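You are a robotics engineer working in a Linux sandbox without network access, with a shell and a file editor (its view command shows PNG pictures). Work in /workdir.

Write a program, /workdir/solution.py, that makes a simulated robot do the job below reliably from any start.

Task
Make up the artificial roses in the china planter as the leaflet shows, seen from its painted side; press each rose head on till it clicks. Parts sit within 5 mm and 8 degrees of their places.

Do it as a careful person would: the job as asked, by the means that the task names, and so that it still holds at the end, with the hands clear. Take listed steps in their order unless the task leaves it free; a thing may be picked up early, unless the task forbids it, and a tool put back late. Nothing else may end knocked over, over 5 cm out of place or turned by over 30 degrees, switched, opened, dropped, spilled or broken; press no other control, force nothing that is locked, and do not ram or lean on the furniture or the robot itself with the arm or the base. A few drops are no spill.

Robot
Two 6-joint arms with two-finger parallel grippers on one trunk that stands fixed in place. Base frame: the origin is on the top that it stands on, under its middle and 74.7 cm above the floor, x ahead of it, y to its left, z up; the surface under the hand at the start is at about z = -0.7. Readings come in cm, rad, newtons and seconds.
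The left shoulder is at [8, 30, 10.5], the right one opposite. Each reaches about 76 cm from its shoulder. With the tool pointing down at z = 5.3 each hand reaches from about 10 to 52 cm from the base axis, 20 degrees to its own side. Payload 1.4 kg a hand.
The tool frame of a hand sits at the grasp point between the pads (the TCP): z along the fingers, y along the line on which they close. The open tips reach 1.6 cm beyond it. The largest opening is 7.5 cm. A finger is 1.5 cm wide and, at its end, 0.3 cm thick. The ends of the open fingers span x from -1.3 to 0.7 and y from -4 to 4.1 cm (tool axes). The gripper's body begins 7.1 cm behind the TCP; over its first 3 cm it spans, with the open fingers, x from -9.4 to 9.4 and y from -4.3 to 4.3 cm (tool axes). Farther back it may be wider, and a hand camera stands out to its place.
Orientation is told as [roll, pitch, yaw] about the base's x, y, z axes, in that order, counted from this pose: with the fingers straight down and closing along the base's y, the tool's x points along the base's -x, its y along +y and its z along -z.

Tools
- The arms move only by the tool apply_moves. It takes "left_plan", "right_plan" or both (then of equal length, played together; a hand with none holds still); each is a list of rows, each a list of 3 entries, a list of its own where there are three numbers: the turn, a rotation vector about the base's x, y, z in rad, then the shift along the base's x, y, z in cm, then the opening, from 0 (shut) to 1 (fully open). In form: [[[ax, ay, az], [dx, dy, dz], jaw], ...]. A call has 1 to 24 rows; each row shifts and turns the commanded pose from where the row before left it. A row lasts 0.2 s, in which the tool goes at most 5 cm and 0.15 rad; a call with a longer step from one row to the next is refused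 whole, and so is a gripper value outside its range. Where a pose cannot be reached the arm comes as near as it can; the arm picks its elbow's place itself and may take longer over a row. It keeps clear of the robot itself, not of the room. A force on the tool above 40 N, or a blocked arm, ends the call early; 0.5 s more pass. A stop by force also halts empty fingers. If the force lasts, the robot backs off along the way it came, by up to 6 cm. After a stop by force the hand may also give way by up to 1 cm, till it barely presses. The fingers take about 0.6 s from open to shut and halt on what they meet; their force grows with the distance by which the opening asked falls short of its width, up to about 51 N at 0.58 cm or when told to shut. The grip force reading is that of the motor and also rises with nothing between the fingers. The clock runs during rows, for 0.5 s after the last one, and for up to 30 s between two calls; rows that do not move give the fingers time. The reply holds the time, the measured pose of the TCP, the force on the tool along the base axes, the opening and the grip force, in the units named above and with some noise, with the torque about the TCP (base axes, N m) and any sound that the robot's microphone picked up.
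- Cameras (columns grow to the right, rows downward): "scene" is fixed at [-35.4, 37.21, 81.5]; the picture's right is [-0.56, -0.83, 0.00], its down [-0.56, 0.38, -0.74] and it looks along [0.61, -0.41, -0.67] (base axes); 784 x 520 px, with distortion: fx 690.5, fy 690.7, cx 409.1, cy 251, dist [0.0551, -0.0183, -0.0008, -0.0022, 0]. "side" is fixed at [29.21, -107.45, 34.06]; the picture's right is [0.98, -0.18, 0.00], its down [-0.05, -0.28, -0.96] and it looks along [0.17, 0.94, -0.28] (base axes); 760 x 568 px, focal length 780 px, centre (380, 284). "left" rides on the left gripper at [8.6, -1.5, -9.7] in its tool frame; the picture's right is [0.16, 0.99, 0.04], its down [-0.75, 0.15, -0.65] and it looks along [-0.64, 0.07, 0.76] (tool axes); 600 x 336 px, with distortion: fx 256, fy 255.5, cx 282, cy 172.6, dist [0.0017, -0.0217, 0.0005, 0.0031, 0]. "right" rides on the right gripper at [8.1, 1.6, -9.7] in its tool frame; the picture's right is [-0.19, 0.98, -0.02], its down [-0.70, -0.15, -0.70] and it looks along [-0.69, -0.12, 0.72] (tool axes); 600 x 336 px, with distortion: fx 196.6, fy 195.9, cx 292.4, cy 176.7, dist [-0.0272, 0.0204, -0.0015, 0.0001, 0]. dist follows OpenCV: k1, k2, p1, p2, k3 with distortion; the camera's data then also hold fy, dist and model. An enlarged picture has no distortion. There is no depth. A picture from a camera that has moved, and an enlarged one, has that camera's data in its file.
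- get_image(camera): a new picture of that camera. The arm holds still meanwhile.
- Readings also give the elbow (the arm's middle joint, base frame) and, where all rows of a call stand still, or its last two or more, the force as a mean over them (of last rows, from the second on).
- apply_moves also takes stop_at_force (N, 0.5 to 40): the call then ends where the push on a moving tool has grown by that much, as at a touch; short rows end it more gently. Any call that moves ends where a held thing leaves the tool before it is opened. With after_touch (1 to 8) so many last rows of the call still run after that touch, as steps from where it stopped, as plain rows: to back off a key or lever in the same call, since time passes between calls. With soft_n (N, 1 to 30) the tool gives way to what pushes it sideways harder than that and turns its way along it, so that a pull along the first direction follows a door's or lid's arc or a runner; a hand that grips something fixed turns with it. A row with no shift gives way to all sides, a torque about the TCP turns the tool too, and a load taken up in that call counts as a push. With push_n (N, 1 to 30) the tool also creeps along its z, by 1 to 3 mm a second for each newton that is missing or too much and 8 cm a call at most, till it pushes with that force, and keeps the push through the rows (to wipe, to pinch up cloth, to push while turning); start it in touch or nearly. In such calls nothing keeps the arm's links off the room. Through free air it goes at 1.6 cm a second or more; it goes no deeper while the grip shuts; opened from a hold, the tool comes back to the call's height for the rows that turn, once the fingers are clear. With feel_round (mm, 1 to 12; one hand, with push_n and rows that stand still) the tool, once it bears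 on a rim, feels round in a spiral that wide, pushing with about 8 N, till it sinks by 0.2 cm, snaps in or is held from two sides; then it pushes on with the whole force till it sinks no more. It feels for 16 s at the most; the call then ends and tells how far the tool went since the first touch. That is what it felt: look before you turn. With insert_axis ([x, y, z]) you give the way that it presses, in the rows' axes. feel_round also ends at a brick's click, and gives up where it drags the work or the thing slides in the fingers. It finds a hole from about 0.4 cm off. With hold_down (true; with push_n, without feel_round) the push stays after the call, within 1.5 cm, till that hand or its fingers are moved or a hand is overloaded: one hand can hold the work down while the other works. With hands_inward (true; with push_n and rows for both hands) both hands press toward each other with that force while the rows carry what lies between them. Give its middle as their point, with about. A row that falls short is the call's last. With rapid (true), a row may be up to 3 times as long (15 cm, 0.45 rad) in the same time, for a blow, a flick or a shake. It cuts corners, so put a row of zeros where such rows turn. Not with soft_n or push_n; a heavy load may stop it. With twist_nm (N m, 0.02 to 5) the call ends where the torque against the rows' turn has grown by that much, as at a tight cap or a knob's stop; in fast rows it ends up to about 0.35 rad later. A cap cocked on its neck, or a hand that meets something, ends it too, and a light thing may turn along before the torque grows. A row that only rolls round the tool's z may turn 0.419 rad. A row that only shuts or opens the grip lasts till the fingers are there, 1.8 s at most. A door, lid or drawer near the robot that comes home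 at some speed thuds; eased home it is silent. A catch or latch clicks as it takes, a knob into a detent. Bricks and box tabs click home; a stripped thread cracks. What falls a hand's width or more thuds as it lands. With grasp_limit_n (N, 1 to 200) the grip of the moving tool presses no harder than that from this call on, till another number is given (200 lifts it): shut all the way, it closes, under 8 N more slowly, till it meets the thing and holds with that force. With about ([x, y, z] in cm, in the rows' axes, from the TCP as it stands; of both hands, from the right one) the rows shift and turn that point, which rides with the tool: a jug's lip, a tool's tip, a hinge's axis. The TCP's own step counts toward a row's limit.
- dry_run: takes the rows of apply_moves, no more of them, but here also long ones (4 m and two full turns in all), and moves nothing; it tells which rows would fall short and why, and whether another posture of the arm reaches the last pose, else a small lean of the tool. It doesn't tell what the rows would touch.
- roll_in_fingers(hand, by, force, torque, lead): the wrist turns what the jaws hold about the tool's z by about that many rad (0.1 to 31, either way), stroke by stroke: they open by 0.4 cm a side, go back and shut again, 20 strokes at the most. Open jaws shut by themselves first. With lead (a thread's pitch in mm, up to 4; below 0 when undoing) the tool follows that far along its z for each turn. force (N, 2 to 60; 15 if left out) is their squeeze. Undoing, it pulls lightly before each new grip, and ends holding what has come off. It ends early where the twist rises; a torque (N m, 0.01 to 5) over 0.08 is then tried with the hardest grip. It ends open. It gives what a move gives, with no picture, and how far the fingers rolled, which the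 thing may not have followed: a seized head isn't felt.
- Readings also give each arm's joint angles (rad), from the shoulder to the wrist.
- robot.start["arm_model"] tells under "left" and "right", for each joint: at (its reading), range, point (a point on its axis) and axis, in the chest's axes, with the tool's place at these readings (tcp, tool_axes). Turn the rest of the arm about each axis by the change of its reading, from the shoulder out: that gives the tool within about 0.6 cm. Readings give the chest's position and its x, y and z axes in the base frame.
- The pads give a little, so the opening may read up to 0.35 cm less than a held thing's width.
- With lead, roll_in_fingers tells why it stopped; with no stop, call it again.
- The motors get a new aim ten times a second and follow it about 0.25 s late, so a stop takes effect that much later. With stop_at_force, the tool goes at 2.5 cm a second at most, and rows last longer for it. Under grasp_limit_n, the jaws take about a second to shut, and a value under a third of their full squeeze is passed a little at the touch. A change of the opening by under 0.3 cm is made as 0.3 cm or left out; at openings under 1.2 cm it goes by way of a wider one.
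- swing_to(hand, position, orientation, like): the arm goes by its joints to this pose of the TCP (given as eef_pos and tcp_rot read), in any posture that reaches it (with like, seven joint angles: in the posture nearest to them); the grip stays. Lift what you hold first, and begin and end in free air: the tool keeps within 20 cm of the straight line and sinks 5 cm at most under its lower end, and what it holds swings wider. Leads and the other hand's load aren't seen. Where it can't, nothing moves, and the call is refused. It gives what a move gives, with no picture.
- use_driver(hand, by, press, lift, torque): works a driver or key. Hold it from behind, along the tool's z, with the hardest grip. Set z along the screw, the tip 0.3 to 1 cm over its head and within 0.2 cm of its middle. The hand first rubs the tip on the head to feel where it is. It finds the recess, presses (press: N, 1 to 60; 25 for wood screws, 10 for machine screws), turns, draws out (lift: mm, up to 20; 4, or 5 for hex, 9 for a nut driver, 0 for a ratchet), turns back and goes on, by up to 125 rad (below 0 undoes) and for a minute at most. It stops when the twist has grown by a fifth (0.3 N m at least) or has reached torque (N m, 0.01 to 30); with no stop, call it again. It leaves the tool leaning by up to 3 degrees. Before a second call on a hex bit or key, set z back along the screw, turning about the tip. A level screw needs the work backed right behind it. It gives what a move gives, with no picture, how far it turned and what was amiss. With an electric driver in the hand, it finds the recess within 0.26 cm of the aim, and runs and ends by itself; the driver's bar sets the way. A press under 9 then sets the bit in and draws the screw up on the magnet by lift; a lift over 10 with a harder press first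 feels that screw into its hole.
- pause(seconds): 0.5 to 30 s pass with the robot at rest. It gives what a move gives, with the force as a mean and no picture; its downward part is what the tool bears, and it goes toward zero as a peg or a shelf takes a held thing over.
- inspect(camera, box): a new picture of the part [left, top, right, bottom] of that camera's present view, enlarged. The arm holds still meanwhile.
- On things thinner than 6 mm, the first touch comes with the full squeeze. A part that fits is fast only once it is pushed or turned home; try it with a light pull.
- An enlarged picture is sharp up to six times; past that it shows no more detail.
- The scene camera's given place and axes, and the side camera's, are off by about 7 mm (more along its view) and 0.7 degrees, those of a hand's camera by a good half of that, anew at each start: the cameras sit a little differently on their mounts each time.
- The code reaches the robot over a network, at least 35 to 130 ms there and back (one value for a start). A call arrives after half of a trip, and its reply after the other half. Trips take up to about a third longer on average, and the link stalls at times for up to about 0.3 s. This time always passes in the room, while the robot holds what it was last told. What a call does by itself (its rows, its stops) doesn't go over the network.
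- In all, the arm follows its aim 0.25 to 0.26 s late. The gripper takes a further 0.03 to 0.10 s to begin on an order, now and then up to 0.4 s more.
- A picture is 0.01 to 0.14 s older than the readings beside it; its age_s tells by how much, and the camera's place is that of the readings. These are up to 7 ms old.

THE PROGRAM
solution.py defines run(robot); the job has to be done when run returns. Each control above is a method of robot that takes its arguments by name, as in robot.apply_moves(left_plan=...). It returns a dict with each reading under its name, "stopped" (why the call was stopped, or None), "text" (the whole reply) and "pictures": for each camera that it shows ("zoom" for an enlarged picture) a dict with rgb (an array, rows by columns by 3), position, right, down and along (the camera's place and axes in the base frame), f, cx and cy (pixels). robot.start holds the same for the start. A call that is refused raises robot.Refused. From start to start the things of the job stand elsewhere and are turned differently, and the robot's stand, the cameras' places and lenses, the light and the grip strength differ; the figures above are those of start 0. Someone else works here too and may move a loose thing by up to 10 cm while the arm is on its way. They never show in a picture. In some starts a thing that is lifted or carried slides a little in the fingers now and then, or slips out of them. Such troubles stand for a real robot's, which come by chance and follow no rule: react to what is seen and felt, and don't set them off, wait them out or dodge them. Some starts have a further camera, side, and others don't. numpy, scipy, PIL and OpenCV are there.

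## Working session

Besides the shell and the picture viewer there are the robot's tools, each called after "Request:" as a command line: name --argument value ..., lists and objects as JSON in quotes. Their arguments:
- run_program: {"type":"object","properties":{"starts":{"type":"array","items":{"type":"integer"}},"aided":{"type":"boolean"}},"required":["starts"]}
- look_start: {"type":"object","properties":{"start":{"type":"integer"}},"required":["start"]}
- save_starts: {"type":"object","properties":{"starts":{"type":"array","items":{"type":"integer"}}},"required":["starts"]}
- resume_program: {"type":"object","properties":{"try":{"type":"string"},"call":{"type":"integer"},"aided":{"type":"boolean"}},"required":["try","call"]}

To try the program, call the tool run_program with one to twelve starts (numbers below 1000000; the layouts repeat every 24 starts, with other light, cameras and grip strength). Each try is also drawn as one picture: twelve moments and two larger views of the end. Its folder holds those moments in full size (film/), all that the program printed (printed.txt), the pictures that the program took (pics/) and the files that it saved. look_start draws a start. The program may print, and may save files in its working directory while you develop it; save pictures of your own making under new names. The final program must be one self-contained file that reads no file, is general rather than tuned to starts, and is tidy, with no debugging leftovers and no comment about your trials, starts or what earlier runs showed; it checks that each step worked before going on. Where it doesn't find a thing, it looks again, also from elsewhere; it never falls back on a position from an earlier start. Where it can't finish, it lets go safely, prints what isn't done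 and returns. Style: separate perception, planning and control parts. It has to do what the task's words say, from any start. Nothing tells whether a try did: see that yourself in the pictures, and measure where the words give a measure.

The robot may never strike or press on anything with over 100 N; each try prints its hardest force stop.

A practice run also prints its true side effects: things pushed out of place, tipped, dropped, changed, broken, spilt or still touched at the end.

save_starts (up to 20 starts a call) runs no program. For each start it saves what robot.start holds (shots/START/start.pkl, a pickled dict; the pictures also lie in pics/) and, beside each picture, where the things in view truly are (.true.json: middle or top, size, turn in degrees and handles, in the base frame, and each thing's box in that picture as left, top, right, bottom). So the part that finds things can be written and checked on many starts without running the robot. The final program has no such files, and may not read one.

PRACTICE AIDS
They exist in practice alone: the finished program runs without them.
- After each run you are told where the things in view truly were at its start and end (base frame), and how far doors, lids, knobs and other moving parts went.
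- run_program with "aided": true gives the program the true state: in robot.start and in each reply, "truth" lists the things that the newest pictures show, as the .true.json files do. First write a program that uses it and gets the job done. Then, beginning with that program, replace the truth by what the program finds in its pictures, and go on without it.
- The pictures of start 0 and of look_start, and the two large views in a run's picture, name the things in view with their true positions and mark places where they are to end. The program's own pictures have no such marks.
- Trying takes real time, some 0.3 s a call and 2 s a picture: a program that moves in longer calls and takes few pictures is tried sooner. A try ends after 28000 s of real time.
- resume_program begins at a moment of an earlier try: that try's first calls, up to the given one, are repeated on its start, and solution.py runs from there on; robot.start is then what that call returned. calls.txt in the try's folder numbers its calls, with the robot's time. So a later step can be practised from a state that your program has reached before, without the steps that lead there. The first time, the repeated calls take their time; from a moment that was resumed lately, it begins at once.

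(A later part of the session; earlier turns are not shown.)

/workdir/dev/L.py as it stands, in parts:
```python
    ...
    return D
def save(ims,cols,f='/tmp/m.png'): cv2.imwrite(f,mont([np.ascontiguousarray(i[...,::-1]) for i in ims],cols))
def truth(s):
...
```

```bash
cd /workdir && cat src/75_skills.py
```

```text
class Fitter:
    """The hand work: takes parts, sets them down, and puts them into their places."""

    GAP = 0.45          # height over its base at which a part is lined up

    def __init__(self, station, inspector):
        self.station, self.inspector = station, inspector

    def take(self, part, grasp, look=True):
        """Closes a hand on a part, as a rule after a last look at it."""
        if not np.isfinite(grasp.merit):
            raise Trouble(f"no hand can get at the {part.name}")
        station, arm, handling = self.station, grasp.arm, HANDLING[part.kind]
        note("take", part.name, grasp.merit, arm.hand, "tilt", np.arccos(-grasp.tool[2, 2]), grasp.tool[:3, 3], part.foot, None if grasp.spot is None else grasp.spot[:3, 3])
        if not station.other(arm).held:
            station.park(station.other(arm))
        station.move(arm, arm.chain.solve(backed(part.pose @ grasp.tool, handling.hover))[0])
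        arm.set_opening(opening_for(part))
        if look:
            self.inspector.confirm(arm, part)
        tool = part.pose @ grasp.tool
        for share in (0.7, 0.3):
            arm.glide(backed(tool, share * handling.hover))
            arm.settle(backed(tool, share * handling.hover)[:3, 3], across=0.2, height=0.4, tries=2)
        arm.settle(tool[:3, 3], across=0.1)
        arrived = length((arm.pose - tool)[:3, 3]) < 0.5
        if arrived:
            arm.close_on(part)
        note("  grip", (arm.pose - tool)[:3, 3], arm.width, arm.force, arm.squeeze)
        if not (arrived and arm.grips(part)):
            arm.failures.append(tool)
            raise Trouble(f"the fingers {'missed' if arrived else 'did not get to'} the {part.name}")
        closing = arm.pose[:3, 1]
        part.pose = shifted(tool @ inverse(grasp.tool), closing * (closing @ (arm.pose - tool)[:3, 3]))
        arm.hold(part)

    def lift(self, arm, height):
        """Raises a held part as far as the arm reaches. It is wiggled if it jams, and let go if that does not help."""
        part = arm.held
        for target in shifted(arm.pose, np.linspace(0, height, 2 + int(abs(height) / 2.5))[1:, None] * UP):
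            if height > 0 and arm.chain.solve(target)[1] > -0.04:
                arm.glide(target)
                for radius in (1.2, 1.8):
                    if (target - arm.pose)[2, 3] > 1.3:
                        note("  wiggle", (arm.pose - target)[:3, 3], arm.force)
                        arm.wiggle(radius)
                if (target - arm.pose)[2, 3] > 1.3:
                    arm.reset_aim()
                    self.let_go(arm, part)
                    raise Trouble(f"the {part.name} did not come up")

    def let_go(self, arm, part):
        """Opens the fingers and draws them back."""
        least = arm.width + 0.8 if arm.held else arm.jaw * FULL_OPENING
        arm.release()
        arm.set_opening(max(min(opening_for(part, RELEASE), arm.width + 2.4), least), rows=4)
        start = arm.pose
        for share in (0.4, 0.8):
            target = backed(start, share * HANDLING[part.kind].hover)
            if arm.chain.solve(target)[1] > -0.03:
                arm.glide(target)

    def carry(self, arm, routes, base=None):
        """Takes the held part to the start of the easiest of some routes. Gives that route's number."""
        station, part, tools = self.station, arm.held, routes @ inverse(arm.grip)
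        space = station.space(arm, opening_for(part, RELEASE), [base], alone=True)
        q = arm.chain.solve(tools)[0]
        merit = place_comfort(space, part, routes, inverse(arm.grip)) - travel(q[:, 0], arm.joints) / 300
        best = int(merit.argmax())
        note("  carry", merit[best], q[best, -1])
        if not np.isfinite(merit[best]):
            raise Trouble(f"the {part.name} cannot be placed as it is held")
        station.park(station.other(arm))
        station.move(arm, q[best, 0])
        arm.reserved = [q[best, -1], arm.chain.solve(backed(tools[best, -1], HANDLING[part.kind].hover))[0]]
        return best

    def set_down(self, arm, spot):
        """Leaves the held part on the table, in that pose or one that looks the same."""
        part = arm.held
        spots = (spot @ HANDLING[part.kind].spins)[:, None]
        spot = spots[self.carry(arm, shifted(spots, np.outer([4.0, 0.0], UP))), 0]
        arm.glide(shifted(spot, 1.5 * UP) @ inverse(arm.grip))
        for height in (0.9, 0.45, 0.1, -0.15):
            arm.settle(spot[:3, 3] + height * UP, arm.grip[:3, 3], 0.3, 0.1, 2)
            if part.foot[2] > spot[2, 3] + height + 0.25:
                break
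        self.let_go(arm, part)
        if part.kind == "block":
            part.pose = toppled(part)

    def hand_over(self, grasp):
        """Holds a part out, and takes it with the other hand."""
        giver, part = grasp.arm, grasp.arm.held
        self.station.move(giver, giver.chain.solve(grasp.spot @ grasp.tool)[0])
        if self.inspector.examine(part):
            giver.hold(part)
        self.take(part, grasp.taker)
        self.let_go(giver, part)

    def lower_block(self, arm, step):
        for _ in range(3):
            choice, before = self.carry(arm, step.routes(), step.base), step.base.foot - step.part.foot
            self.inspector.watch(arm, step)
            if length(step.base.foot - step.part.foot - before) < 2:
                break
        block, route = step.part, step.routes()[choice]
        corners = block.scale * block.shape.corners
        corner = apply(arm.grip, corners[apply(route[1], corners)[:, 2].argmin()])
        dip, *rest = route[1:] @ inverse(arm.grip)
        arm.glide(shifted(dip, 1.8 * UP))
        for height in (1.4, 0.0):
            arm.settle(apply(dip, corner) + height * UP, corner, 0.15, 0.2, 4)
        note("  dip", apply(arm.pose, corner) - apply(dip, corner), arm.force)
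        if (apply(arm.pose, corner) - apply(dip, corner))[2] > 0.45:
            raise Trouble("the block's corner met the planter's rim")
        for tool in rest:
            arm.glide(tool)
            arm.settle(apply(tool, corner), corner, 0.5, 0.3, 1)
            note("  block", (arm.pose - tool)[:3, 3], arm.force)
        for _ in range(5):
            if arm.force[2] > 6 or step.sunk > step.depth - 0.5:
                break
            arm.slide(-0.6 * UP, 0.3)
            note("  down", step.depth - step.sunk, arm.force)
        if step.sunk < step.depth - 1.6:
            raise Trouble("the block stuck in the planter")

    def line_up(self, arm, step):
        """Holds the part just over its base, in line with it."""
        for _ in range(4):
            goal = step.lined_up(-self.GAP)
            askew = length(rot_log((inverse(goal) @ step.part.pose)[:3, :3]))
            if askew > 0.3:
                raise Trouble(f"the {step.part.name} has turned in the fingers")
            if askew > 0.05 or length(goal[:3, 3] - step.part.foot) > 1:
                arm.glide(shifted(goal, 0.6 * UP) @ inverse(arm.grip))
            arm.settle(goal[:3, 3], arm.grip[:3, 3], 0.07)
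            if not self.inspector.measure(arm, step):
                raise Trouble(f"the {step.part.name} was lost from sight")
            if step.offset < 0.15 and step.sunk < -0.1:
                return
        if step.offset > 0.6:
            raise Trouble(f"the {step.part.name} could not be brought over the {step.base.name}")

    def enter(self, arm, step):
        """Tries the part's foot lightly on its base till it goes in, lining it up anew each time."""
        for _ in range(7):
            self.line_up(arm, step)
            foot, axis = arm.grip[:3, 3], step.base.axis
            arm.settle(step.mouth + 0.27 * axis, foot, 0.04, 0.12, 4)
            for depth in (0.3, 0.6):
                note("  enter", (step.part.foot - step.mouth + step.sunk * axis)[:2], step.sunk)
                arm.nudge(step.mouth - depth * axis - step.part.foot, foot)
                if step.sunk < depth - 0.24:
                    break
            else:
                return
            note("  MISS", step.sunk, step.offset, arm.force)
            arm.nudge((step.sunk + self.GAP) * axis, foot)
        raise Trouble(f"the {step.part.name} did not find the {step.base.name}")

    def sink(self, arm, step):
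        """Lowers a stem or a leaf along its base's axis, in steps that each have to be reached."""
        for depth in np.linspace(step.sunk, step.depth - 0.12, 2 + int(abs(step.depth - step.sunk)))[1:]:
            inside = min(depth / 2, step.part.shape.bulk[0])
            arm.settle(step.mouth - (depth - inside) * step.base.axis, apply(arm.grip, UP * inside), 0.12, 0.2, 3)
            note("  sink", depth, step.sunk, step.offset, arm.force)
            if step.sunk < depth - 0.3:
                break
        if step.sunk < 2.0:
            raise Trouble(f"the {step.part.name} stuck on the {step.base.name}")
        if self.inspector.measure(arm, step) and step.offset > 0.6:
            raise Trouble(f"the {step.part.name} went past the {step.base.name}")

    def straighten(self, arm, step):
        """Stands a stem plumb in its hole, by the part that is on it.

        A rose that has clicked tilts with it, and is taken a little past plumb to bring the stem's foot back too.
        """
        stem, plumb, pivot, sunk = step.base, self.station.plumb, step.pivot, step.sunk
        stem.pose = turned(stem.pose, rot_between(stem.axis, plumb), pivot if self.station.leans(stem) else stem.top)
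        target = step.mouth - sunk * plumb
        if step.clicked:
            back = target - step.part.foot
            target = target + 0.35 * back / max(1.0, length(back) / 0.5)
            arm.set_opening(0.0, LIGHT_GRIP, 2)
            arm.glide(turned(arm.pose, rot_between(unit(step.part.foot - pivot), unit(target - pivot)), pivot))
            note("  back", back)
        arm.settle(target, arm.grip[:3, 3], 0.08, 0.15, 3)
        note("  straight", step.part.foot - target, step.sunk, arm.force)

    def press(self, arm, step):
        """Presses a rose on, a little harder each time, till it clicks."""
        push, link = arm.presser(arm.grip[:3, 3]), self.station.link
        for force in np.arange(4.0, HARDEST_PRESS + 1, 3.5):
            if link.clicked or step.sunk > step.depth + 0.8:
                break
            push(force, grasp_limit_n=float(np.clip(1.5 * force, HANDLING["rose"].force, 45)))
            note("  press", force, step.sunk, step.offset, arm.force, link.sounds)
        for share in (0.4, 0.0):
            push(share * force)
        step.clicked = link.clicked
        if not step.clicked:
            raise Trouble(f"the {step.part.name} did not click")

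    def set_right(self, step, angle):
        """Takes a stem by its rose, turns it by as much of an angle as the arm can, and stands it plumb."""
        step.part.pose = step.seat
        planner = GraspPlanner(self.station, step)
        while (grasp := planner.turning(angle)).merit < CRAMPED and abs(angle) > 0.25:
            angle *= 0.6
        self.take(step.part, grasp, look=False)
        arm, start, pivot = grasp.arm, grasp.arm.pose, step.part.foot
        for share in np.linspace(0, 1, 1 + math.ceil((abs(angle) - 0.05) / 0.25))[1:]:
            arm.glide(turned(start, rot_z(share * angle), pivot))
        self.straighten(arm, step)
        self.let_go(arm, step.part)

    def place(self, arm, step):
        """Puts the held part into its place, and lets go of it."""
        kind = step.part.kind
        if kind == "block":
            self.lower_block(arm, step)
        elif step.engaged:
            arm.glide(step.lined_up(step.sunk - 0.1) @ inverse(arm.grip))
        else:
            self.carry(arm, step.routes(), step.base)
            self.inspector.watch(arm, step)
            self.enter(arm, step)
        if kind == "rose":
            self.straighten(arm, step)
            self.press(arm, step)
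        elif kind != "block":
            self.sink(arm, step)
        if step.base.kind == "stem":
            self.straighten(arm, step)
        self.let_go(arm, step.part)


class Job:
    """Takes the leaflet's steps in their order, checks each, and puts right what went wrong."""

    ATTEMPTS, REVIEWS = 12, 8
    TRIES_PER_GRASP = {"block": 1, "stem": 4, "leaf": 2, "rose": 2}

    def __init__(self, robot):
        self.station, self.steps = Station(robot), []
        self.inspector = self.fitter = self.busy_with = None

    @property
    def holder(self):
        return next((arm for arm in self.station.arms if arm.held), None)

    def step_of(self, part):
        return next(step for step in self.steps if step.part is part)

    def prepare(self):
        station = self.station
        station.rise()
        leaflet = LeafletReader(station)
        leaflet.calibrate(7)
        self.inspector = Inspector(station, leaflet)
        self.fitter = Fitter(station, self.inspector)
        leaflet.calibrate(4)
        self.inspector.take_stock()
        self.steps = plan_steps(station.parts, leaflet.colours())

    def assemble(self):
        for step in self.steps:
            if not step.done:
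                self.take_step(step)

    def find_askew(self):
        """The steps of those roses whose stem leans or whose leaf has turned, each with that turn."""
        leaves = {step.base: step for step in self.steps if step.part.kind == "leaf"}
        for step in self.steps:
            if step.part.kind == "rose":
                leans = self.inspector.leans(step)
                twist = self.inspector.twist(leaves[step.base]) if step.base in leaves else 0.0
                if leans or abs(twist) > 0.09:
                    yield step, twist

    def review(self):
        """Looks at the stems once more, since pressing a rose on may turn or tilt them, and sets them right."""
        for rounds_left in range(self.REVIEWS, -1, -1):
            askew = list(self.find_askew())
            if not askew:
                return
            for step, twist in askew:
                if not rounds_left:
                    raise Trouble(f"the stem of the {step.part.name} stays a little askew")
                try:
                    self.fitter.set_right(step, -twist)
                except SETBACKS as raised:
                    note("TROUBLE", raised)
                    self.clear_hands(step.part)

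    def take_step(self, step):
        """Tries a step till its part is seen to sit in its place."""
        trouble, failures, self.busy_with, self.station.link.sounds = None, 0, step.part, ""
        for _ in range(self.ATTEMPTS):
            try:
                if trouble:
                    self.recover(step, failures)
                trouble = None
                if self.holder or not step.seated:
                    self.attempt(step)
                if step.seated:
                    step.done = True
                    return
            except SETBACKS as raised:
                note("TROUBLE", raised)
                trouble, failures = raised, failures + 1
            finally:
                for arm in self.station.arms:
                    arm.reserved = []
        raise trouble or Trouble(f"the {step.part.name} would not stay in its place")

    def attempt(self, step):
        """Puts the step's part in its place, or at least where it is better to be had."""
        arm = self.holder or self.fetch(step)
        if arm:
            self.fitter.place(arm, step)
            self.inspector.check(step)

    def fetch(self, step):
        """Takes the step's part and gives the arm that holds it, or None if a part had to be moved first."""
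        station, part = self.station, step.part
        later = self.steps[self.steps.index(step):]
        for k, other in enumerate(later):
            if k and other.part.kind in ("leaf", "rose") and part.kind != "block":
                grasp = GraspPlanner(station, other, [each.preview() for each in later[:k]]).clearing()
                if grasp:
                    return self.relay(other.part, grasp)
        grasp = GraspPlanner(station, step).choose()
        for twin in [other.part for other in later[1:] if other.part.name == part.name and not step.engaged]:
            part.pose, twin.pose = twin.pose, part.pose
            other = GraspPlanner(station, step).direct()
            if other.merit > grasp.merit:
                grasp = other
            else:
                part.pose, twin.pose = twin.pose, part.pose
        if grasp.spot is not None:
            return self.relay(part, grasp)
        self.busy_with = part
        self.fitter.take(part, grasp)
        if part.kind == "block":
            station.bare_spots += list(part.at(grid(HOLES[1:4], [0], [0])))
        if part.kind == "block" or not step.engaged:
            self.fitter.lift(grasp.arm, HANDLING[part.kind].lift + step.sunk * step.engaged)
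        return grasp.arm

    def relay(self, part, grasp):
        """Moves a part to a better spot on the table, or into the other hand. Gives the arm that can go on with it."""
        self.busy_with = part
        self.fitter.take(part, grasp)
        self.fitter.lift(grasp.arm, HANDLING[part.kind].lift)
        if grasp.taker is None:
            self.fitter.set_down(grasp.arm, grasp.spot)
        else:
            self.fitter.hand_over(grasp)
            if grasp.taker.merit > -4:
                return grasp.taker.arm
            self.put_away(grasp.taker.arm)
        self.inspector.locate(part)
        return None

    def clear_hands(self, part):
        """Draws back a hand that is empty in a tight spot, or that holds a rose which has clicked."""
        for arm in self.station.arms:
            arm.reset_aim()
            wedged = not arm.held and self.station.space(arm).clearance(arm.joints)[0] < 0.5
            if wedged or (arm.held and self.step_of(part).clicked):
                self.fitter.let_go(arm, part)

    def recover(self, step, failures):
        """Gets the hands clear after trouble, and looks where things are."""
        step.clicked = step.part.kind == "rose" and self.station.link.clicked
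        self.clear_hands(self.busy_with)
        station, arm, part = self.station, self.holder, self.busy_with
        if arm:
            self.fitter.lift(arm, 3.5 + (step.sunk if step.offset < 3 else station.floor + 1.5 - part.foot[2]))
            if failures % self.TRIES_PER_GRASP[part.kind] == 0 or part is not step.part or part.axis[2] < 0.5:
                self.put_away(arm)
        if step.base.kind == "stem":
            step.base.pose = self.step_of(step.base).seat
        if not self.holder:
            self.inspector.retrace(self.step_of(part))
        if failures % 2 == 0 or part.kind == "block":
            self.inspector.track(step.planter, [each.part for each in self.steps if each.done])

    def put_away(self, arm):
        """Sets the held part down on a free spot."""
        planner = GraspPlanner(self.station, self.step_of(arm.held))
        self.fitter.set_down(arm, planner.parking(arm, inverse(arm.grip)))

    def finish(self):
        """Puts down what is held, takes the hands clear, and tells what is left undone."""
        for arm in sorted(self.station.arms, key=lambda arm: not arm.held) * 2:
            try:
                if arm.held:
                    self.put_away(arm)
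                self.station.park(arm)
            except SETBACKS as trouble:
                print(f"While clearing away: {trouble}")
        for step in self.steps:
            if not step.done:
                print(f"Not done: the {step.part.name} is not in its place")


def run(robot):
    job = Job(robot)
    try:
        job.prepare()
        job.assemble()
        job.review()
    except SETBACKS as trouble:
        print(f"The roses are not made up: {trouble}")
    job.finish()
```

```bash
cd /workdir && cat src/60_arm.py; cat dev/b.sh
```

```text
# =============================================================================================
# Control
# =============================================================================================

FRICTION_BAND = np.array([5.0, 11.0, 12.0, 12.5, 10.0, 5.5]) / 1000   # a joint trails its aim by this
JOINT_STIFFNESS = np.array([80.0, 80.0, 80.0, 10.0, 10.0, 10.0])      # N m per rad
STRAIGHT_ELBOW = FOREARM_BEND + 0.1
AIM_TRIES = grid(*[np.linspace(-1, 1, 9)] * 3)
AIM_SCATTER = grid(*[(-0.05, 0.05)] * 3)


class Link:
    """Makes the calls to the robot, and hands the readings in each reply to both arms."""

    def __init__(self, robot):
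        self.robot, self.arms, self.sounds = robot, [], ""

    @property
    def clicked(self):
        return "click" in self.sounds or "snap" in self.sounds

    def call(self, name, **arguments):
        try:
            reply = getattr(self.robot, name)(**arguments)
        except self.robot.Refused as refusal:
            raise Trouble(f"{name} was refused: {refusal}") from refusal
        for arm in self.arms:
            if arm.hand + "_eef_pos" in reply:
                arm.take_reading(reply)
        self.sounds += str(reply.get("heard") or "")
        return reply


class Arm:
    """Moves one arm in calibrated coordinates, allowing for its friction, play and sag."""

    def __init__(self, link, hand):
        self.link, self.hand, self.motors = link, hand, MOTORS[hand]
        self.band, self.play = np.array([-FRICTION_BAND, FRICTION_BAND]), np.zeros(6)
        self.jaw, self.read, self.held, self.grip, self.first_grip = 1.0, None, None, None, None
        self.reserved = []          # postures that the other arm has to leave free
        self.failures = []          # poses of the tool in which it did not get hold of a part
        self.take_reading(link.robot.start)
        self.aim, self.adrift = self.motors.forward(self.read), False
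        self.lens = link.robot.start["pictures"][hand]
        axes = rot_exp(rot_log(np.c_[self.lens["right"], self.lens["down"], self.lens["along"]]))
        self.given_mount = inverse(self.aim) @ pose(axes, self.lens["position"])
        self.adopt(Calibration(hand, self.given_mount))

    def adopt(self, calibration):
        self.chain, self.mount = calibration.chain, calibration.mount
        self.bias, self.backlash = calibration.bias, calibration.backlash

    def take_reading(self, reply):
        position, orientation, a = (reply[f"{self.hand}_{name}"] for name in ("eef_pos", "tcp_rot", "joint angles"))
        side = SIDE[self.hand]
        q = self.motors.solve(pose(Rotation.from_euler("xyz", orientation).as_matrix() @ TOOL_DOWN, position))[0]
        coarse = np.array([-side * a[0], a[1], a[3], a[4], -side * (a[5] - math.pi / 2), -side * a[6]])
        q = q if np.abs(q - coarse).max() < 0.05 else coarse
        if self.read is not None:
            self.play = np.clip(self.play + (q - self.read) / np.maximum(self.backlash, 1e-5), -1, 1)
        self.read = q
        self.width, self.squeeze = (float(reply[f"{self.hand}_{name}"]) for name in ("gripper_width", "finger_force"))
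        self.force = np.array(reply[self.hand + "_wrist_force"], float)
        if self.held:
            self.bring_along(self.held)

    def hold(self, part):
        """From now on the part, as it is placed, rides with the hand."""
        self.grip = inverse(self.pose) @ part.pose
        if self.held is not part:
            self.held, self.first_grip = part, self.grip
        self.bring_along(part)

    def bring_along(self, part):
        """Moves a held part with the hand. Leaves and roses give in the grip."""
        part.pose = self.pose @ self.grip
        if part.kind in ("leaf", "rose"):
            full = part.scale * (HANDLING["rose"].width if self.width > 2.2 else 2 * HUB_RADIUS)
            squash = np.clip(1 - (self.width + 0.08) / full, 0, 0.35)
            part.form = np.eye(3) - squash * np.outer(self.grip[1, :3], self.grip[1, :3])

    def release(self):
        if self.held:
            self.held.form = np.eye(3)
        self.held = None

    def grips(self, part):
        """Whether the fingers stand about as far apart as the part is thick."""
        handling = HANDLING[part.kind]
        return handling.least < self.width / part.scale < handling.most

    @property
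    def joints(self):
        return self.read + self.bias(self.read) + sag(self.read) - self.backlash * self.play

    @property
    def pose(self):
        return self.chain.forward(self.joints)

    @property
    def parked(self):
        return np.array([1.0 * SIDE[self.hand], -0.55, 1.45, 1.35, 0, 0])

    def balls(self, q=None):
        return np.column_stack(arm_balls(self.chain.links(self.joints if q is None else q), self.width, self.mount))

    def motor_angles(self, q):
        return q - self.bias(q) - sag(q)

    def lead(self):
        """How far each joint's aim lies ahead of its reading."""
        return self.motors.solve(self.aim)[0] - self.read

    def send(self, aims, **options):
        """Plays a list of aims for the tool, one row each."""
        for first in range(0, len(aims), 24):
            rows, aim = [], self.aim
            for T in aims[first:first + 24]:
                turn = np.round(rot_log(T[:3, :3] @ aim[:3, :3].T), 3)
                shift = np.round(T[:3, 3] - aim[:3, 3], 2)
                aim = pose(rot_exp(turn) @ aim[:3, :3], aim[:3, 3] + shift)
                rows.append([turn.tolist(), shift.tolist(), self.jaw])
            reply = self.link.call("apply_moves", **{self.hand + "_plan": rows}, **options)
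            self.aim, stopped = aim, reply["stopped"] or ""
            if stopped or any("out of reach" in key for key in reply):
                for arm in self.link.arms:
                    arm.reset_aim()
                if not stopped and length((self.aim - aim)[:3, 3]) > 1.5:
                    stopped = "out of reach"
            for arm in self.link.arms:
                arm.check_hold(stopped)
            if stopped:
                raise Trouble(f"the {self.hand} arm stopped short: {stopped}")

    def reset_aim(self):
        """Aims the arm at where it is, since after a stop its aim is not known. An elbow that is straight is bent."""
        q, side = self.motors.solve(self.motors.forward(self.read))[0], SIDE[self.hand]
        if self.read[2] < STRAIGHT_ELBOW:
            q += (JOINT_LOW[2] + 0.15 - q[2]) * np.array([0, -0.5, 1, -0.5, 0, 0])
        self.aim, self.adrift = self.motors.forward(q), True
        with contextlib.suppress(Trouble):
            self.link.call("swing_to", hand=self.hand, position=self.aim[:3, 3].tolist(),
                           orientation=Rotation.from_matrix(self.aim[:3, :3] @ TOOL_DOWN.T).as_euler("xyz").tolist(),
                           like=np.r_[-side * q[0], q[1], 0, q[2:4], math.pi / 2 - side * q[4], -side * q[5]].tolist())
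            self.adrift = False

    def check_hold(self, stopped):
        part = self.held
        if part and ("left the tool" in stopped or not self.grips(part)):
            self.release()
            raise Dropped(f"the {part.name} slipped out of the fingers")

    def rows_along(self, corners, speed):
        """Aims for a run through motor angles that eases in and out."""
        fine = np.vstack([np.linspace(a, b, 3 + int(np.abs(b - a).max() / 0.05))[:-1]
                          for a, b in zip(corners, corners[1:])] + [corners[-1]])
        change = np.diff(self.motors.forward(fine), axis=0)
        effort = np.max([length(change[:, :3, 3]) / 4.4, np.abs(np.diff(fine, axis=0)).max(1) / 0.2,
                         np.linalg.norm(change[:, :3, :3], axis=(1, 2)) / math.sqrt(2) / 0.135], axis=0)
        along = np.r_[0, np.cumsum(effort + 1e-6)] / speed
        pace = np.r_[0.5, np.ones(math.ceil(along[-1]) - 1), 0.5]
        marks = np.cumsum(pace) / pace.sum() * along[-1]
        rows = np.array([np.interp(marks, along, fine[:, j]) for j in range(6)]).T
        return list(self.motors.forward(np.clip(rows, JOINT_LOW + 0.012, JOINT_HIGH - 0.012)))

    def follow(self, path, speed=1.0, smooth=False):
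        """Runs through joint-space waypoints, resting at each unless they lie on a smooth line."""
        corners = [self.motors.solve(self.aim)[0]] + [self.motor_angles(q) for q in path]
        aims = []
        for run in [corners] if smooth else zip(corners, corners[1:]):
            aims += self.rows_along(run, speed)
            aims.append(aims[-1])
        self.band += 0.3 * (np.array([-FRICTION_BAND, FRICTION_BAND]) - self.band)
        self.send(aims + aims[-1:])

    def glide(self, target, speed=0.3):
        """Moves the tool to a pose on a straight line, each joint's aim leading by its friction."""
        start = self.pose
        shares = np.linspace(0, 1, 5)[:, None]
        turn = rot_log(target[:3, :3] @ start[:3, :3].T)
        line = pose(rot_exp(shares * turn) @ start[:3, :3], start[:3, 3] + shares * (target[:3, 3] - start[:3, 3]))
        q, room = self.chain.solve(line)
        if room[1:].min() < -0.05:
            raise Trouble(f"a straight move of the {self.hand} arm is out of reach")
        steps = np.diff(q, axis=0)
        self.follow(np.vstack([q[0] + 0.1 * steps[0], q[1:]])
                    + 0.8 * FRICTION_BAND * np.tanh(np.vstack([steps[0], steps]) / 0.002), speed, smooth=True)

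    def slide(self, shift, pace=1.0):
        """Shifts the aim along a straight line, pace cm a row."""
        count = max(1, math.ceil(length(shift) / pace))
        self.send([shifted(self.aim, shift * (k + 1) / count) for k in range(count)])

    def wiggle(self, radius):
        """Runs the aim once round a level circle, which frees a part that has jammed."""
        circle = heading(np.linspace(0, 2.5 * math.pi, 14)) * np.r_[0.5, np.ones(12), 0.5][:, None]
        self.send([*shifted(self.aim, radius * circle), self.aim])

    def nudge(self, shift, point=(0, 0, 0), weights=(1, 1, 0.5), pace=0.6):
        """Shifts a point of the tool, picking the aim that gets it there through the joints' friction."""
        links = self.motors.links(self.read)
        response = jacobian(links, apply(links[-1], point))[:3]
        to_joints = np.linalg.inv(jacobian(links, links[-1][:3, 3]))[:, :3]
        lead, before, best = self.lead(), self.read, np.array(shift, float)
        for reach in (1.2, 0.35, 0.1, 0.03):
            tries = best + reach * AIM_TRIES
            leads = lead + (tries[:, None] + AIM_SCATTER) @ to_joints.T
            steps = leads - np.clip(leads, *self.band)
            slack = np.clip(steps, -self.backlash * (1 + self.play), self.backlash * (1 - self.play))
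            misses = ((steps - slack) @ response.T - shift) * weights
            cost = (misses ** 2).sum(2).mean(1) + 1e-5 * (((leads - steps) / FRICTION_BAND) ** 2).sum(2).mean(1)
            best = tries[np.argmin(cost)]
        self.slide(best, pace)
        lead, step = self.lead(), self.read - before
        for row, sign in enumerate((-1, 1)):
            at_edge = (sign * step > 0.002 + 2 * self.backlash) | (sign * lead > sign * self.band[row])
            limits = np.sort([sign * 0.1 * FRICTION_BAND, sign * 2.2 * FRICTION_BAND], axis=0)
            self.band[row] = np.clip(self.band[row] + 0.5 * at_edge * (lead - self.band[row]), *limits)

    def settle(self, target, point=(0, 0, 0), across=0.05, height=0.12, tries=6):
        """Brings a point of the tool to a place, within the given errors if it can."""
        for attempt in range(tries):
            miss = target - apply(self.pose, point)
            if length(miss[:2]) < across * (1 + 0.1 * attempt) and abs(miss[2]) < height:
                return True
            if attempt and length(self.force) > 9:
                break
            self.nudge(miss, point, (1, 1, min(1.0, 1.3 * across / height)))
        return False

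    def presser(self, point):
        """Gives a function that pushes a point of the tool straight down with a force, keeping it in line."""
        start, correction = self.motors.forward(self.read), np.zeros(6)

        def push(force, **options):
            tool = shifted(start, UP * (self.motors.forward(self.read) - start)[2, 3])
            q = self.motors.solve(tool)[0]
            correction[:] = np.clip(correction + 0.6 * (q - self.read), -0.08, 0.08)
            torque = jacobian(self.motors.links(q), apply(tool, point))[2] * force / 100
            aims = self.rows_along([self.motors.solve(self.aim)[0], q + correction - torque / JOINT_STIFFNESS], 0.4)
            self.send(aims + aims[-1:], **options)
        return push

    def set_opening(self, width, force=None, rows=3):
        self.jaw = float(np.clip(width / FULL_OPENING, 0, 1))
        self.send([self.aim] * rows, **({"grasp_limit_n": float(force)} if force else {}))

    def close_on(self, part):
        """Shuts the fingers on a part, and anew if they come to squeeze it far harder than they were asked to."""
        force = HANDLING[part.kind].force
        self.set_opening(0.0, force, 5)
        for _ in range(5):
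            if self.squeeze > 3 * force and self.grips(part):
                self.set_opening(opening_for(part, RELEASE))
                self.set_opening(0.0, force, 5)

    def photograph(self, points=None, margin=0.0):
        """An undistorted picture from the hand's camera, enlarged round the points if some are given."""
        lens = View(self.lens, self.pose @ self.mount)
        low, high = np.zeros(2), lens.size
        if points is not None:
            pixels = np.clip(lens.project(points), 0, lens.size)
            span = (np.ptp(pixels, axis=0) + 2 * margin * lens.pixels_per_cm(points.mean(0))) / lens.size
            span = np.clip(span.max(), 1 / 6, 1) * lens.size
            low = np.clip((pixels.min(0) + pixels.max(0) - span) / 2, 0, lens.size - span)
            high = low + span
        return self.link.call("inspect", camera=self.hand, box=[round(v) for v in (*low, *high)])["pictures"]["zoom"]
#!/bin/sh
cd /workdir; python3 dev/build.py src/*.py dev/hook.py "$@" && python3 -m py_compile solution.py
```

```bash
cd /workdir && python3 - <<'E'
import cv2,glob,numpy as np,os
fs=sorted(glob.glob('runs/064_start279/pics/*_zoom.png'),key=lambda f:int(os.path.basename(f).split('_')[0]))
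fs=[f for f in fs if 820<=int(os.path.basename(f).split('_')[0])<=945]
ims=[]
for f in fs[:24]:
    im=cv2.imread(f); h,w=im.shape[:2]; k=min(320/w,200/h); im=cv2.resize(im,None,fx=k,fy=k); c=np.zeros((200,320,3),np.uint8); c[:im.shape[0],:im.shape[1]]=im[:200,:320]
    cv2.putText(c,os.path.basename(f)[:4],(3,14),0,.5,(255,255,255),1); ims.append(c)
while len(ims)%4: ims.append(np.zeros_like(ims[0]))
cv2.imwrite('/tmp/m.png',np.vstack([np.hstack(ims[i:i+4]) for i in range(0,len(ims),4)]))
print(len(fs))
E
```

```text
22
```

View /tmp/m.png

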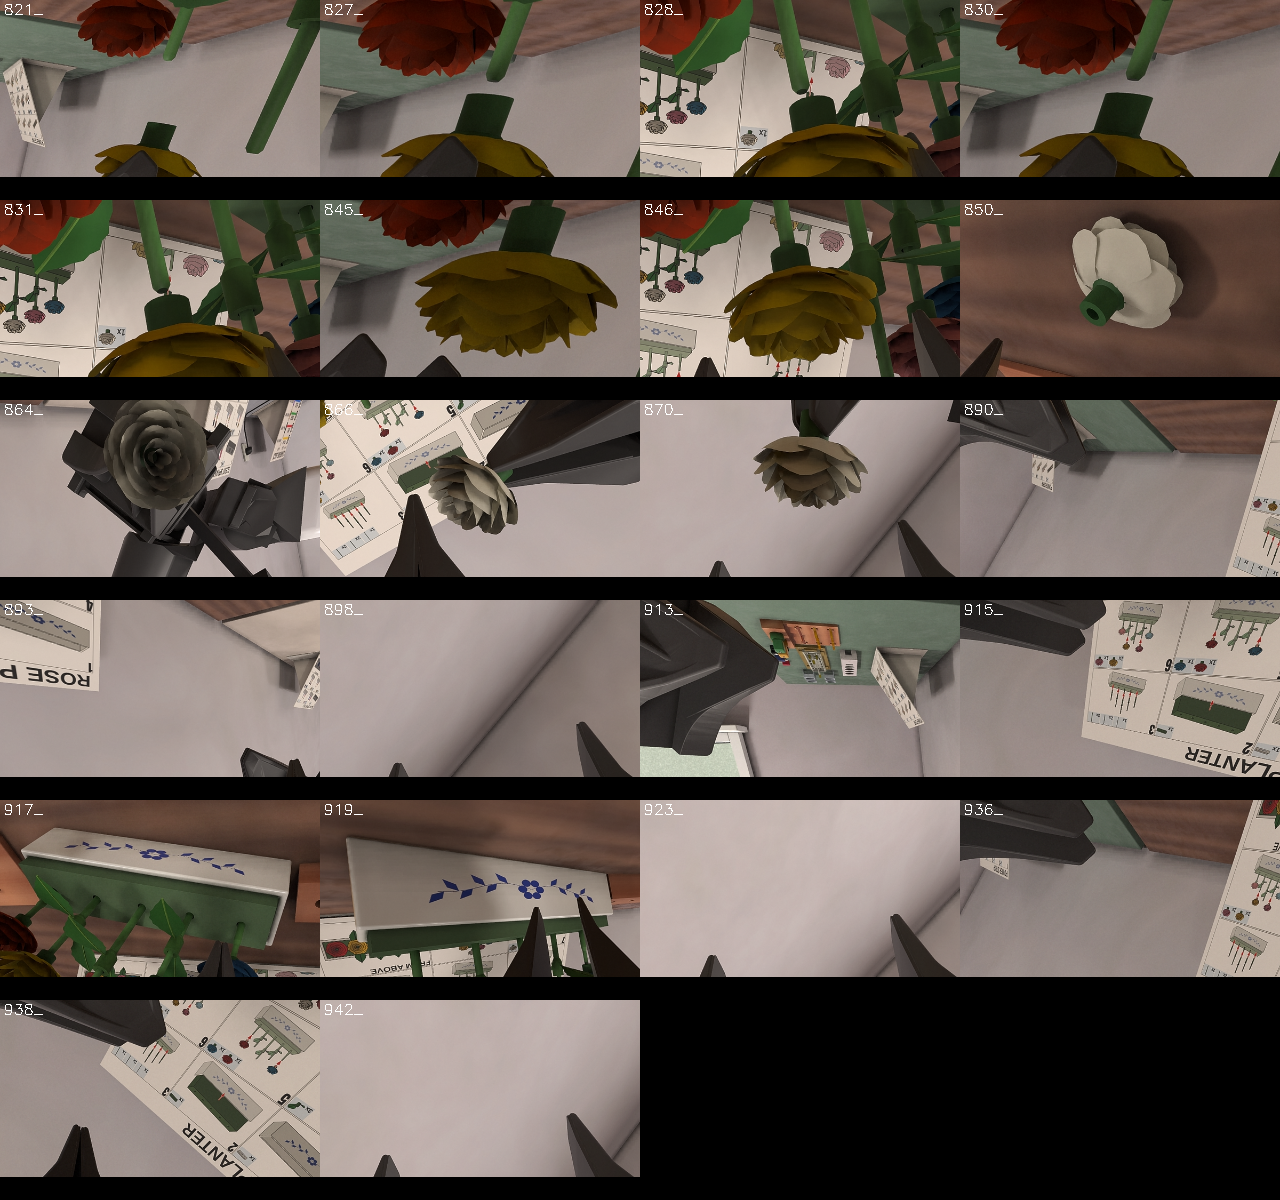

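```bash
cd /workdir && cat src/70_inspect.py
```

```text
class Inspector:
    """Finds the parts with the hands' cameras, and keeps their poses up to date."""

    SURE = 0.5          # share of a part that has to show its colour for a fit to count
    DOUBTS = {"planter": doubt(0.8, 0.6, 0.0, 0.06, 0.02), "block": doubt(0.8, 0.6, 0.02, 0.06, 0.02),
              "stem": doubt(0.5, 0.6, 0.04, 0.05), "leaf": doubt(0.7, 0.6, 0.06, 0.1),
              "rose": doubt(0.7, 0.6, 0.06, 0.1)}
    HELD_DOUBTS = {"block": doubt(0.4, 0.4, 0.04, 0.02), "stem": doubt(0.25, 0.35, 0.06),
                   "leaf": doubt(0.3, 0.3, 0.1, 0.08), "rose": doubt(0.35, 0.35, 0.1)}
    BASE_DOUBTS = {"planter": doubt(0.4, 0.3, 0.0, 0.015), "block": doubt(0.3, 0.3, 0.004, 0.012),
                   "stem": doubt(0.45, 0.3, 0.02)}
    JOINT_ELEVATIONS = {"block": (0.25, 0.8), "stem": (0.4, 0.85), "leaf": (0.0, 0.5), "rose": (-0.05, 0.35)}

    def __init__(self, station, leaflet):
        self.station = station
        views = station.overview(station.table, 14)
        self.palette = Palette({hand: np.median(whites, axis=0) for hand, whites in leaflet.whites.items()}, views)
        for more in (8, 8, 0):
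            survey = Survey(views, self.palette, station.table)
            parts, unsure = survey.find_kit(leaflet.floor)
            if not (unsure and more):
                break
            views += station.overview(station.table, more)
        station.parts, station.floor = parts, parts[0].foot[2]
        station.table = station.table[within(survey.region, station.table, -3.0)]
        station.fixtures.update(rack=rack_solid(rack_round(parts[2:7], station.floor), parts[0].scale),
                                wall=wall_solid(leaflet.sheet, parts))

    def take_stock(self):
        """Looks closely at every part; the planter and the block give the kit's size and the table's height."""
        station = self.station
        planter, block = station.parts[:2]
        for part in (block, planter, block):
            self.locate(part)
        for _ in range(3):
            if self.painted_side(planter) > 0:
                planter.pose = planter.pose @ pose(rot_z(math.pi))
            if not self.track(planter, []):
                break
        station.floor, scale = np.mean([(part.foot[2], part.scale) for part in (planter, block)], axis=0)
        for part in station.parts:
            part.scale = scale
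        station.parts[2:7] = self.racked_stems(station.parts[2:7])
        for part in [part for part in station.parts[2:] if not self.examine(part)]:
            self.locate(part)

    def racked_stems(self, stems):
        """The stems in the rack, told apart in views from beside it."""
        station, scale, views = self.station, stems[0].scale, []
        rack = rack_round(stems, station.floor)
        tips = apply(rack, scale * grid(RACK_HOLES, [0], [7.0, 20.0]))
        for low, high in ((0.05, 0.45), (0.3, 0.8), (0.1, 0.6), (0.3, 1.0)):
            beside = [apply(rack, 99 * ALONG)] + [view.eye for view in views[-1:]]
            views += filter(None, [station.look_at(tips, 2.0, (low, high), beside, stems)])
            if len(views) > 1:
                clear, found = Survey(views, self.palette, tips).stems_in(rack, scale)
                if clear > 0.35:
                    station.fixtures["rack"] = rack_solid(rack_round(found, station.floor), scale)
                    return found
        return stems

    def painted_side(self, planter):
        """The sign of the planter's y on its painted side."""
        station, eyes = self.station, []
        near = -np.sign(planter.pose[:3, 1] @ planter.foot)
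        for side in (near, -near) * 3:
            face = planter.at(grid(np.linspace(-5, 5, 60), [side * (PLANTER[1] / 2 + 0.05)], np.linspace(1.6, 4.0, 12)))
            view = station.look_at(face[::53], 1.5, (0.15, 0.95), [planter.at(ALONG * 99), *eyes[-1:]])
            if view:
                shown, middle = view.shows(face, 2, station.wedges()), face.mean(0)
                detail = view.pixels_per_cm(middle) * side * unit(view.eye - middle) @ planter.pose[:3, 1]
                if shown.mean() > 0.4 and detail > 6:
                    paint = sample(np.float32(self.palette.mask(view, "paint")), view.project(face[shown])[None]).mean()
                    note("paint", side, near, paint, detail)
                    if not 0.01 < paint < 0.04:
                        return side if paint > 0.02 else -side
                eyes.append(view.eye)
        raise Trouble("the planter's painted side could not be told")

    def fit(self, part, views, spread, guesses=None):
        """Fits a part to views. If they do not bear it out, it is left as it was."""
        before = part.pose, part.scale
        if place_part(part, views, self.palette, self.station.wedges([part]), spread, guesses) > self.SURE:
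            return True
        part.pose, part.scale = before
        return False

    def examine(self, part, again=True):
        """Looks at a part from two sides, and again if it was well off. Tells whether it is near its believed place."""
        station, middle, views = self.station, part.middle, []
        lying = is_lying(part, station.floor)
        for elevation in ((0.6, 1.25), (0.15, 0.7)) if lying else ((0.1, 0.8), (0.1, 0.6)):
            sight = [view.eye for view in views], [part]
            view = (station.look_at(part.extent(), 3.0, elevation, *sight)
                    or station.look_at(part.extent(), 3.0, (-0.4, 1.5), *sight))
            views += [view] if view else []
        found = self.fit(part, views, self.DOUBTS[part.kind], resting_poses(part, station.floor))
        if found and again and length(part.middle - middle) > 1.5:
            self.examine(part, again=False)
        return found

    def search(self, part, radius):
        """Looks over the table within a radius of a lost part. Gives the poses that it may have, likeliest first."""
        station, spread, poses = self.station, self.DOUBTS[part.kind], []
        cells = station.table[length((station.table - part.middle)[:, :2]) < radius]
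        if len(cells) < 8:
            return [part.pose]
        survey = Survey(station.overview(cells, min(5 + len(cells) // 25, 14)), self.palette, cells)
        survey.hide([other for other in station.parts if other is not part])
        found = [item for rest in REST_POSES[part.kind][:3]
                 for item in survey.candidates(part.name, station.floor, part.scale, spread, rest)]
        while found:
            best = max(found, key=lambda item: item[0])[1]
            found = [item for item in found if length(item[1].middle - best.middle) > 3]
            poses.append(best.pose)
        return poses

    def locate(self, part):
        """Makes sure of a part's pose, and searches for it if it has gone."""
        for radius, count in ((0, 1), (18, 1), (200, 2), (200, 3)):
            for guess in self.search(part, radius)[:count] if radius else [part.pose]:
                part.pose = guess
                if self.examine(part):
                    return
        raise Trouble(f"the {part.name} was not found")

    def retrace(self, step):
        """Finds a part that was let go or lost; if that was over its base, it has most likely sunk to its seat."""
        part, before = step.part, step.part.pose
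        if step.offset < 3:
            part.pose = step.seat
            if self.examine(part):
                return
            part.pose = before
        self.locate(part)

    def track(self, planter, mounted):
        """Tells whether the planter has moved; if so, the parts mounted in it go with it."""
        before, corners = planter.pose, planter.extent()
        self.locate(planter)
        if planter.pose[:3, 0] @ before[:3, 0] < 0:
            planter.pose = planter.pose @ pose(rot_z(math.pi))
        if length(planter.extent() - corners).max() < 0.8:
            planter.pose = before
            return False
        for part in mounted:
            part.pose = planter.pose @ inverse(before) @ part.pose
        return True

    def confirm(self, arm, part):
        """Checks that a part still lies before the hand, and corrects its place across the fingers."""
        station, before, middle = self.station, part.pose, part.middle
        view = station.view(arm, part.extent(), 2.5)
        if view.shows(np.vstack([part.extent(), middle]), 0, station.wedges([part])).mean() < 0.3:
            return
        spread = doubt(0.6, 0.2, 0.01, 0.05)
        if not self.fit(part, [view], spread, slid_poses(part)) or length(part.middle - middle) > 1.0:
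            raise Trouble(f"the {part.name} is not where it was")
        closing = arm.pose[:3, 1]
        note("  confirm", (part.middle - middle) @ arm.pose[:3, :3])
        part.pose = shifted(before, closing * (closing @ (part.middle - middle)))

    def watch(self, arm, step):
        """Finds a held part and its base in the same pictures, with the other hand brought up to look on."""
        station, part, base = self.station, step.part, step.base
        points, before = self.joint_points(step), (part.pose, base.pose)
        views = [station.view(arm, points, 1.5)]
        eyes = [view.eye for view in views if view.shows(points).mean() > 0.4]
        for widen in (1, 1, 2, 3):
            view = station.look_at(points, 1.5, self.JOINT_ELEVATIONS[part.kind], eyes, [part, base])
            view = view or station.look_at(points, 1.5, (-0.1, 1.1), eyes, [part, base])
            if view:
                views.append(view), eyes.append(view.eye)
            if len(eyes) > 1:
                part.pose, base.pose = before
                eyes = self.fit_joint(arm, step, views, widen)
                if self.crossing(eyes, step.mouth) > 0.35:
                    return arm.hold(part)
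        part.pose, base.pose = before
        raise Trouble(f"the {part.name} could not be seen over the {base.name}")

    def measure(self, arm, step):
        """Looks again at a held part and its base. Tells whether both were seen."""
        station, points, before = self.station, self.joint_points(step), (step.part.pose, step.base.pose)
        views = [station.view(each, points, 1.0) for each in station.arms]
        eyes = self.fit_joint(arm, step, views, 0)
        if self.crossing(eyes, step.mouth) < 0.35 and step.sunk < 0:
            view = station.look_at(points, 1.0, self.JOINT_ELEVATIONS[step.part.kind], eyes, [step.part, step.base])
            if view:
                step.part.pose, step.base.pose = before
                eyes = self.fit_joint(arm, step, views + [view], 0)
        if not eyes:
            step.part.pose, step.base.pose = before
        arm.hold(step.part)
        return bool(eyes)

    @staticmethod
    def joint_points(step):
        if step.part.kind == "block":
            return np.vstack([step.part.extent(), step.base.extent()])
        low = 0.1 if step.part.kind == "stem" else -1.5 - max(step.sunk, 0)
        return np.vstack([step.mouth + ring(0.7, z, 4)[1:] for z in np.linspace(low, max(1 - step.sunk, low + 2), 3)])

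    @staticmethod
    def crossing(eyes, point):
        """The sine of the widest angle, seen from above, at which two eyes' lines of sight cross at a point."""
        bearings = np.array([bearing(eye - point) for eye in eyes])
        return np.abs(np.sin(bearings[:, None] - bearings)).max(initial=0.0)

    def search_joint(self, arm, step, views, widen):
        """Searches for a held part and its base; the part may have slid down or swung round in the fingers."""
        part, base, fingers = step.part, step.base, arm.pose[:3, 3]
        slipped = [arm.pose @ arm.first_grip, *shifted(part.pose, np.outer([-0.7, -1.4], UP))]
        if widen > 1 and part.kind != "block":
            slipped += [turned(guess, rot_exp(swing * arm.pose[:3, 1]), fingers)
                        for guess in (part.pose, slipped[1]) for swing in (-0.45, 0.45)]
        for thing, spread, pivot, more in ((part, self.HELD_DOUBTS[part.kind], fingers, slipped),
                                           (base, self.BASE_DOUBTS[base.kind], step.mouth, [])):
            detail, guesses = (8, slid_poses(thing)) if part.kind == "block" else (14, [thing.pose])
            seen = list(filter(None, patches(thing, views, self.palette, self.station.wedges([thing]), widen, detail)))
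            search_guesses(thing, seen, guesses + more, widen * spread, widen * spread, pivot)

    def fit_joint(self, arm, step, views, least):
        """Fits a held part and its base, and gives the eyes of the views that show both.

        They are searched for first if least > 0, and ever more widely while the views bear the part out poorly.
        """
        part, base, wedges = step.part, step.base, self.station.wedges
        spreads = np.minimum([self.HELD_DOUBTS[part.kind], self.BASE_DOUBTS[base.kind]], doubt(0.2, 0.2, 0.05, 0.05))
        drifts = [0.04 if view.hand == arm.hand else 0.35 for view in views]
        before, detail, fits = (part.pose, base.pose), 16 if part.kind == "block" else 35, []
        for widen in range(least, max(least, 2) + 1):
            part.pose, base.pose = before
            if widen:
                self.search_joint(arm, step, views, widen)
            seen = [patches(thing, views, self.palette, wedges([thing]), 0.3, detail) for thing in (part, base)]
            support = fit_edges([part, base], seen, spreads, drifts, step.mouth)
            note("  joint", widen, support.ravel(), [round(float(colour_share(s)), 2) for s in seen], "rel", part.foot - step.mouth, "tilt", part.axis[:2], base.axis[:2], "twist", step.twist, "slip", apply(inverse(arm.pose), part.foot) - arm.grip[:3, 3], "cross", self.crossing([v.eye for v in views], step.mouth))
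            fits.append((support.mean() + 0.2 * colour_share(seen[0]) - 0.03 * widen, support, part.pose, base.pose))
            if step.sunk > 0.3 and not widen or np.sort(support[0])[-2] > 0.62:
                break
        _, support, part.pose, base.pose = max(fits, key=lambda fit: fit[0])
        return [view.eye for view, share in zip(views, support.min(0)) if share > 0.4]

    def check(self, step):
        """Finds a part that was let go at its seat, first from where the hands are."""
        part = step.part
        views = [self.station.view(arm, part.extent(), 1.5) for arm in self.station.arms]
        if not (self.fit(part, views, self.DOUBTS[part.kind] * [1, 1, 1, 0.5, 0.5, 0.5, 0.01]) and step.seated):
            self.retrace(step)
        if part.kind == "stem" and step.seated:
            self.station.stem_axes.append(part.axis)
        note("check", part.name, "offset", step.offset, "high", step.depth - step.sunk, "twist", step.twist, step.seated)

    def look_into_row(self, planter, part, points, elevations):
        """Two views of a part's points in the finished row, slantwise from different sides."""
        views, beside = [], [planter.at(99 * ALONG), planter.at(99 * ACROSS)]
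        for elevation in elevations:
            view = self.station.look_at(points, 1.5, elevation, beside, [part]) if len(views) < 2 else None
            if view:
                views, beside[1] = views + [view], view.eye
        return views

    def leans(self, step):
        """Looks from low down whether the stem under a rose leans."""
        station, stem = self.station, step.base
        points = np.linspace(stem.at((BLOCK[2] + 0.5) * UP), stem.top - 1.5 * UP, 8)
        views = self.look_into_row(step.planter, stem, points, ((0.05, 0.45), (0.05, 0.45), (0.0, 0.8)))
        stem.pose = turned(stem.pose, rot_between(stem.axis, station.plumb), step.pivot)
        self.fit(stem, views, doubt(0.25, 0.0, 0.022))
        note("lean", stem.name, step.along, np.round(1000 * (stem.axis - station.plumb)[:2]), self.crossing([v.eye for v in views], stem.top))
        return station.leans(stem)

    def twist(self, step):
        """Looks from higher up how far a leaf has turned from its place."""
        leaf = step.part
        views = self.look_into_row(step.planter, leaf, leaf.extent(), ((0.5, 0.95), (0.3, 0.8), (0.0, 1.2)))
        leaf.pose = step.seat
        if not self.fit(leaf, views, doubt(0.1, 0.25, 0.04, 0.15), resting_poses(leaf, self.station.floor)):
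            self.examine(leaf)
        note("askew", step.base.name, step.along, "twist", step.twist)
        return step.twist
```

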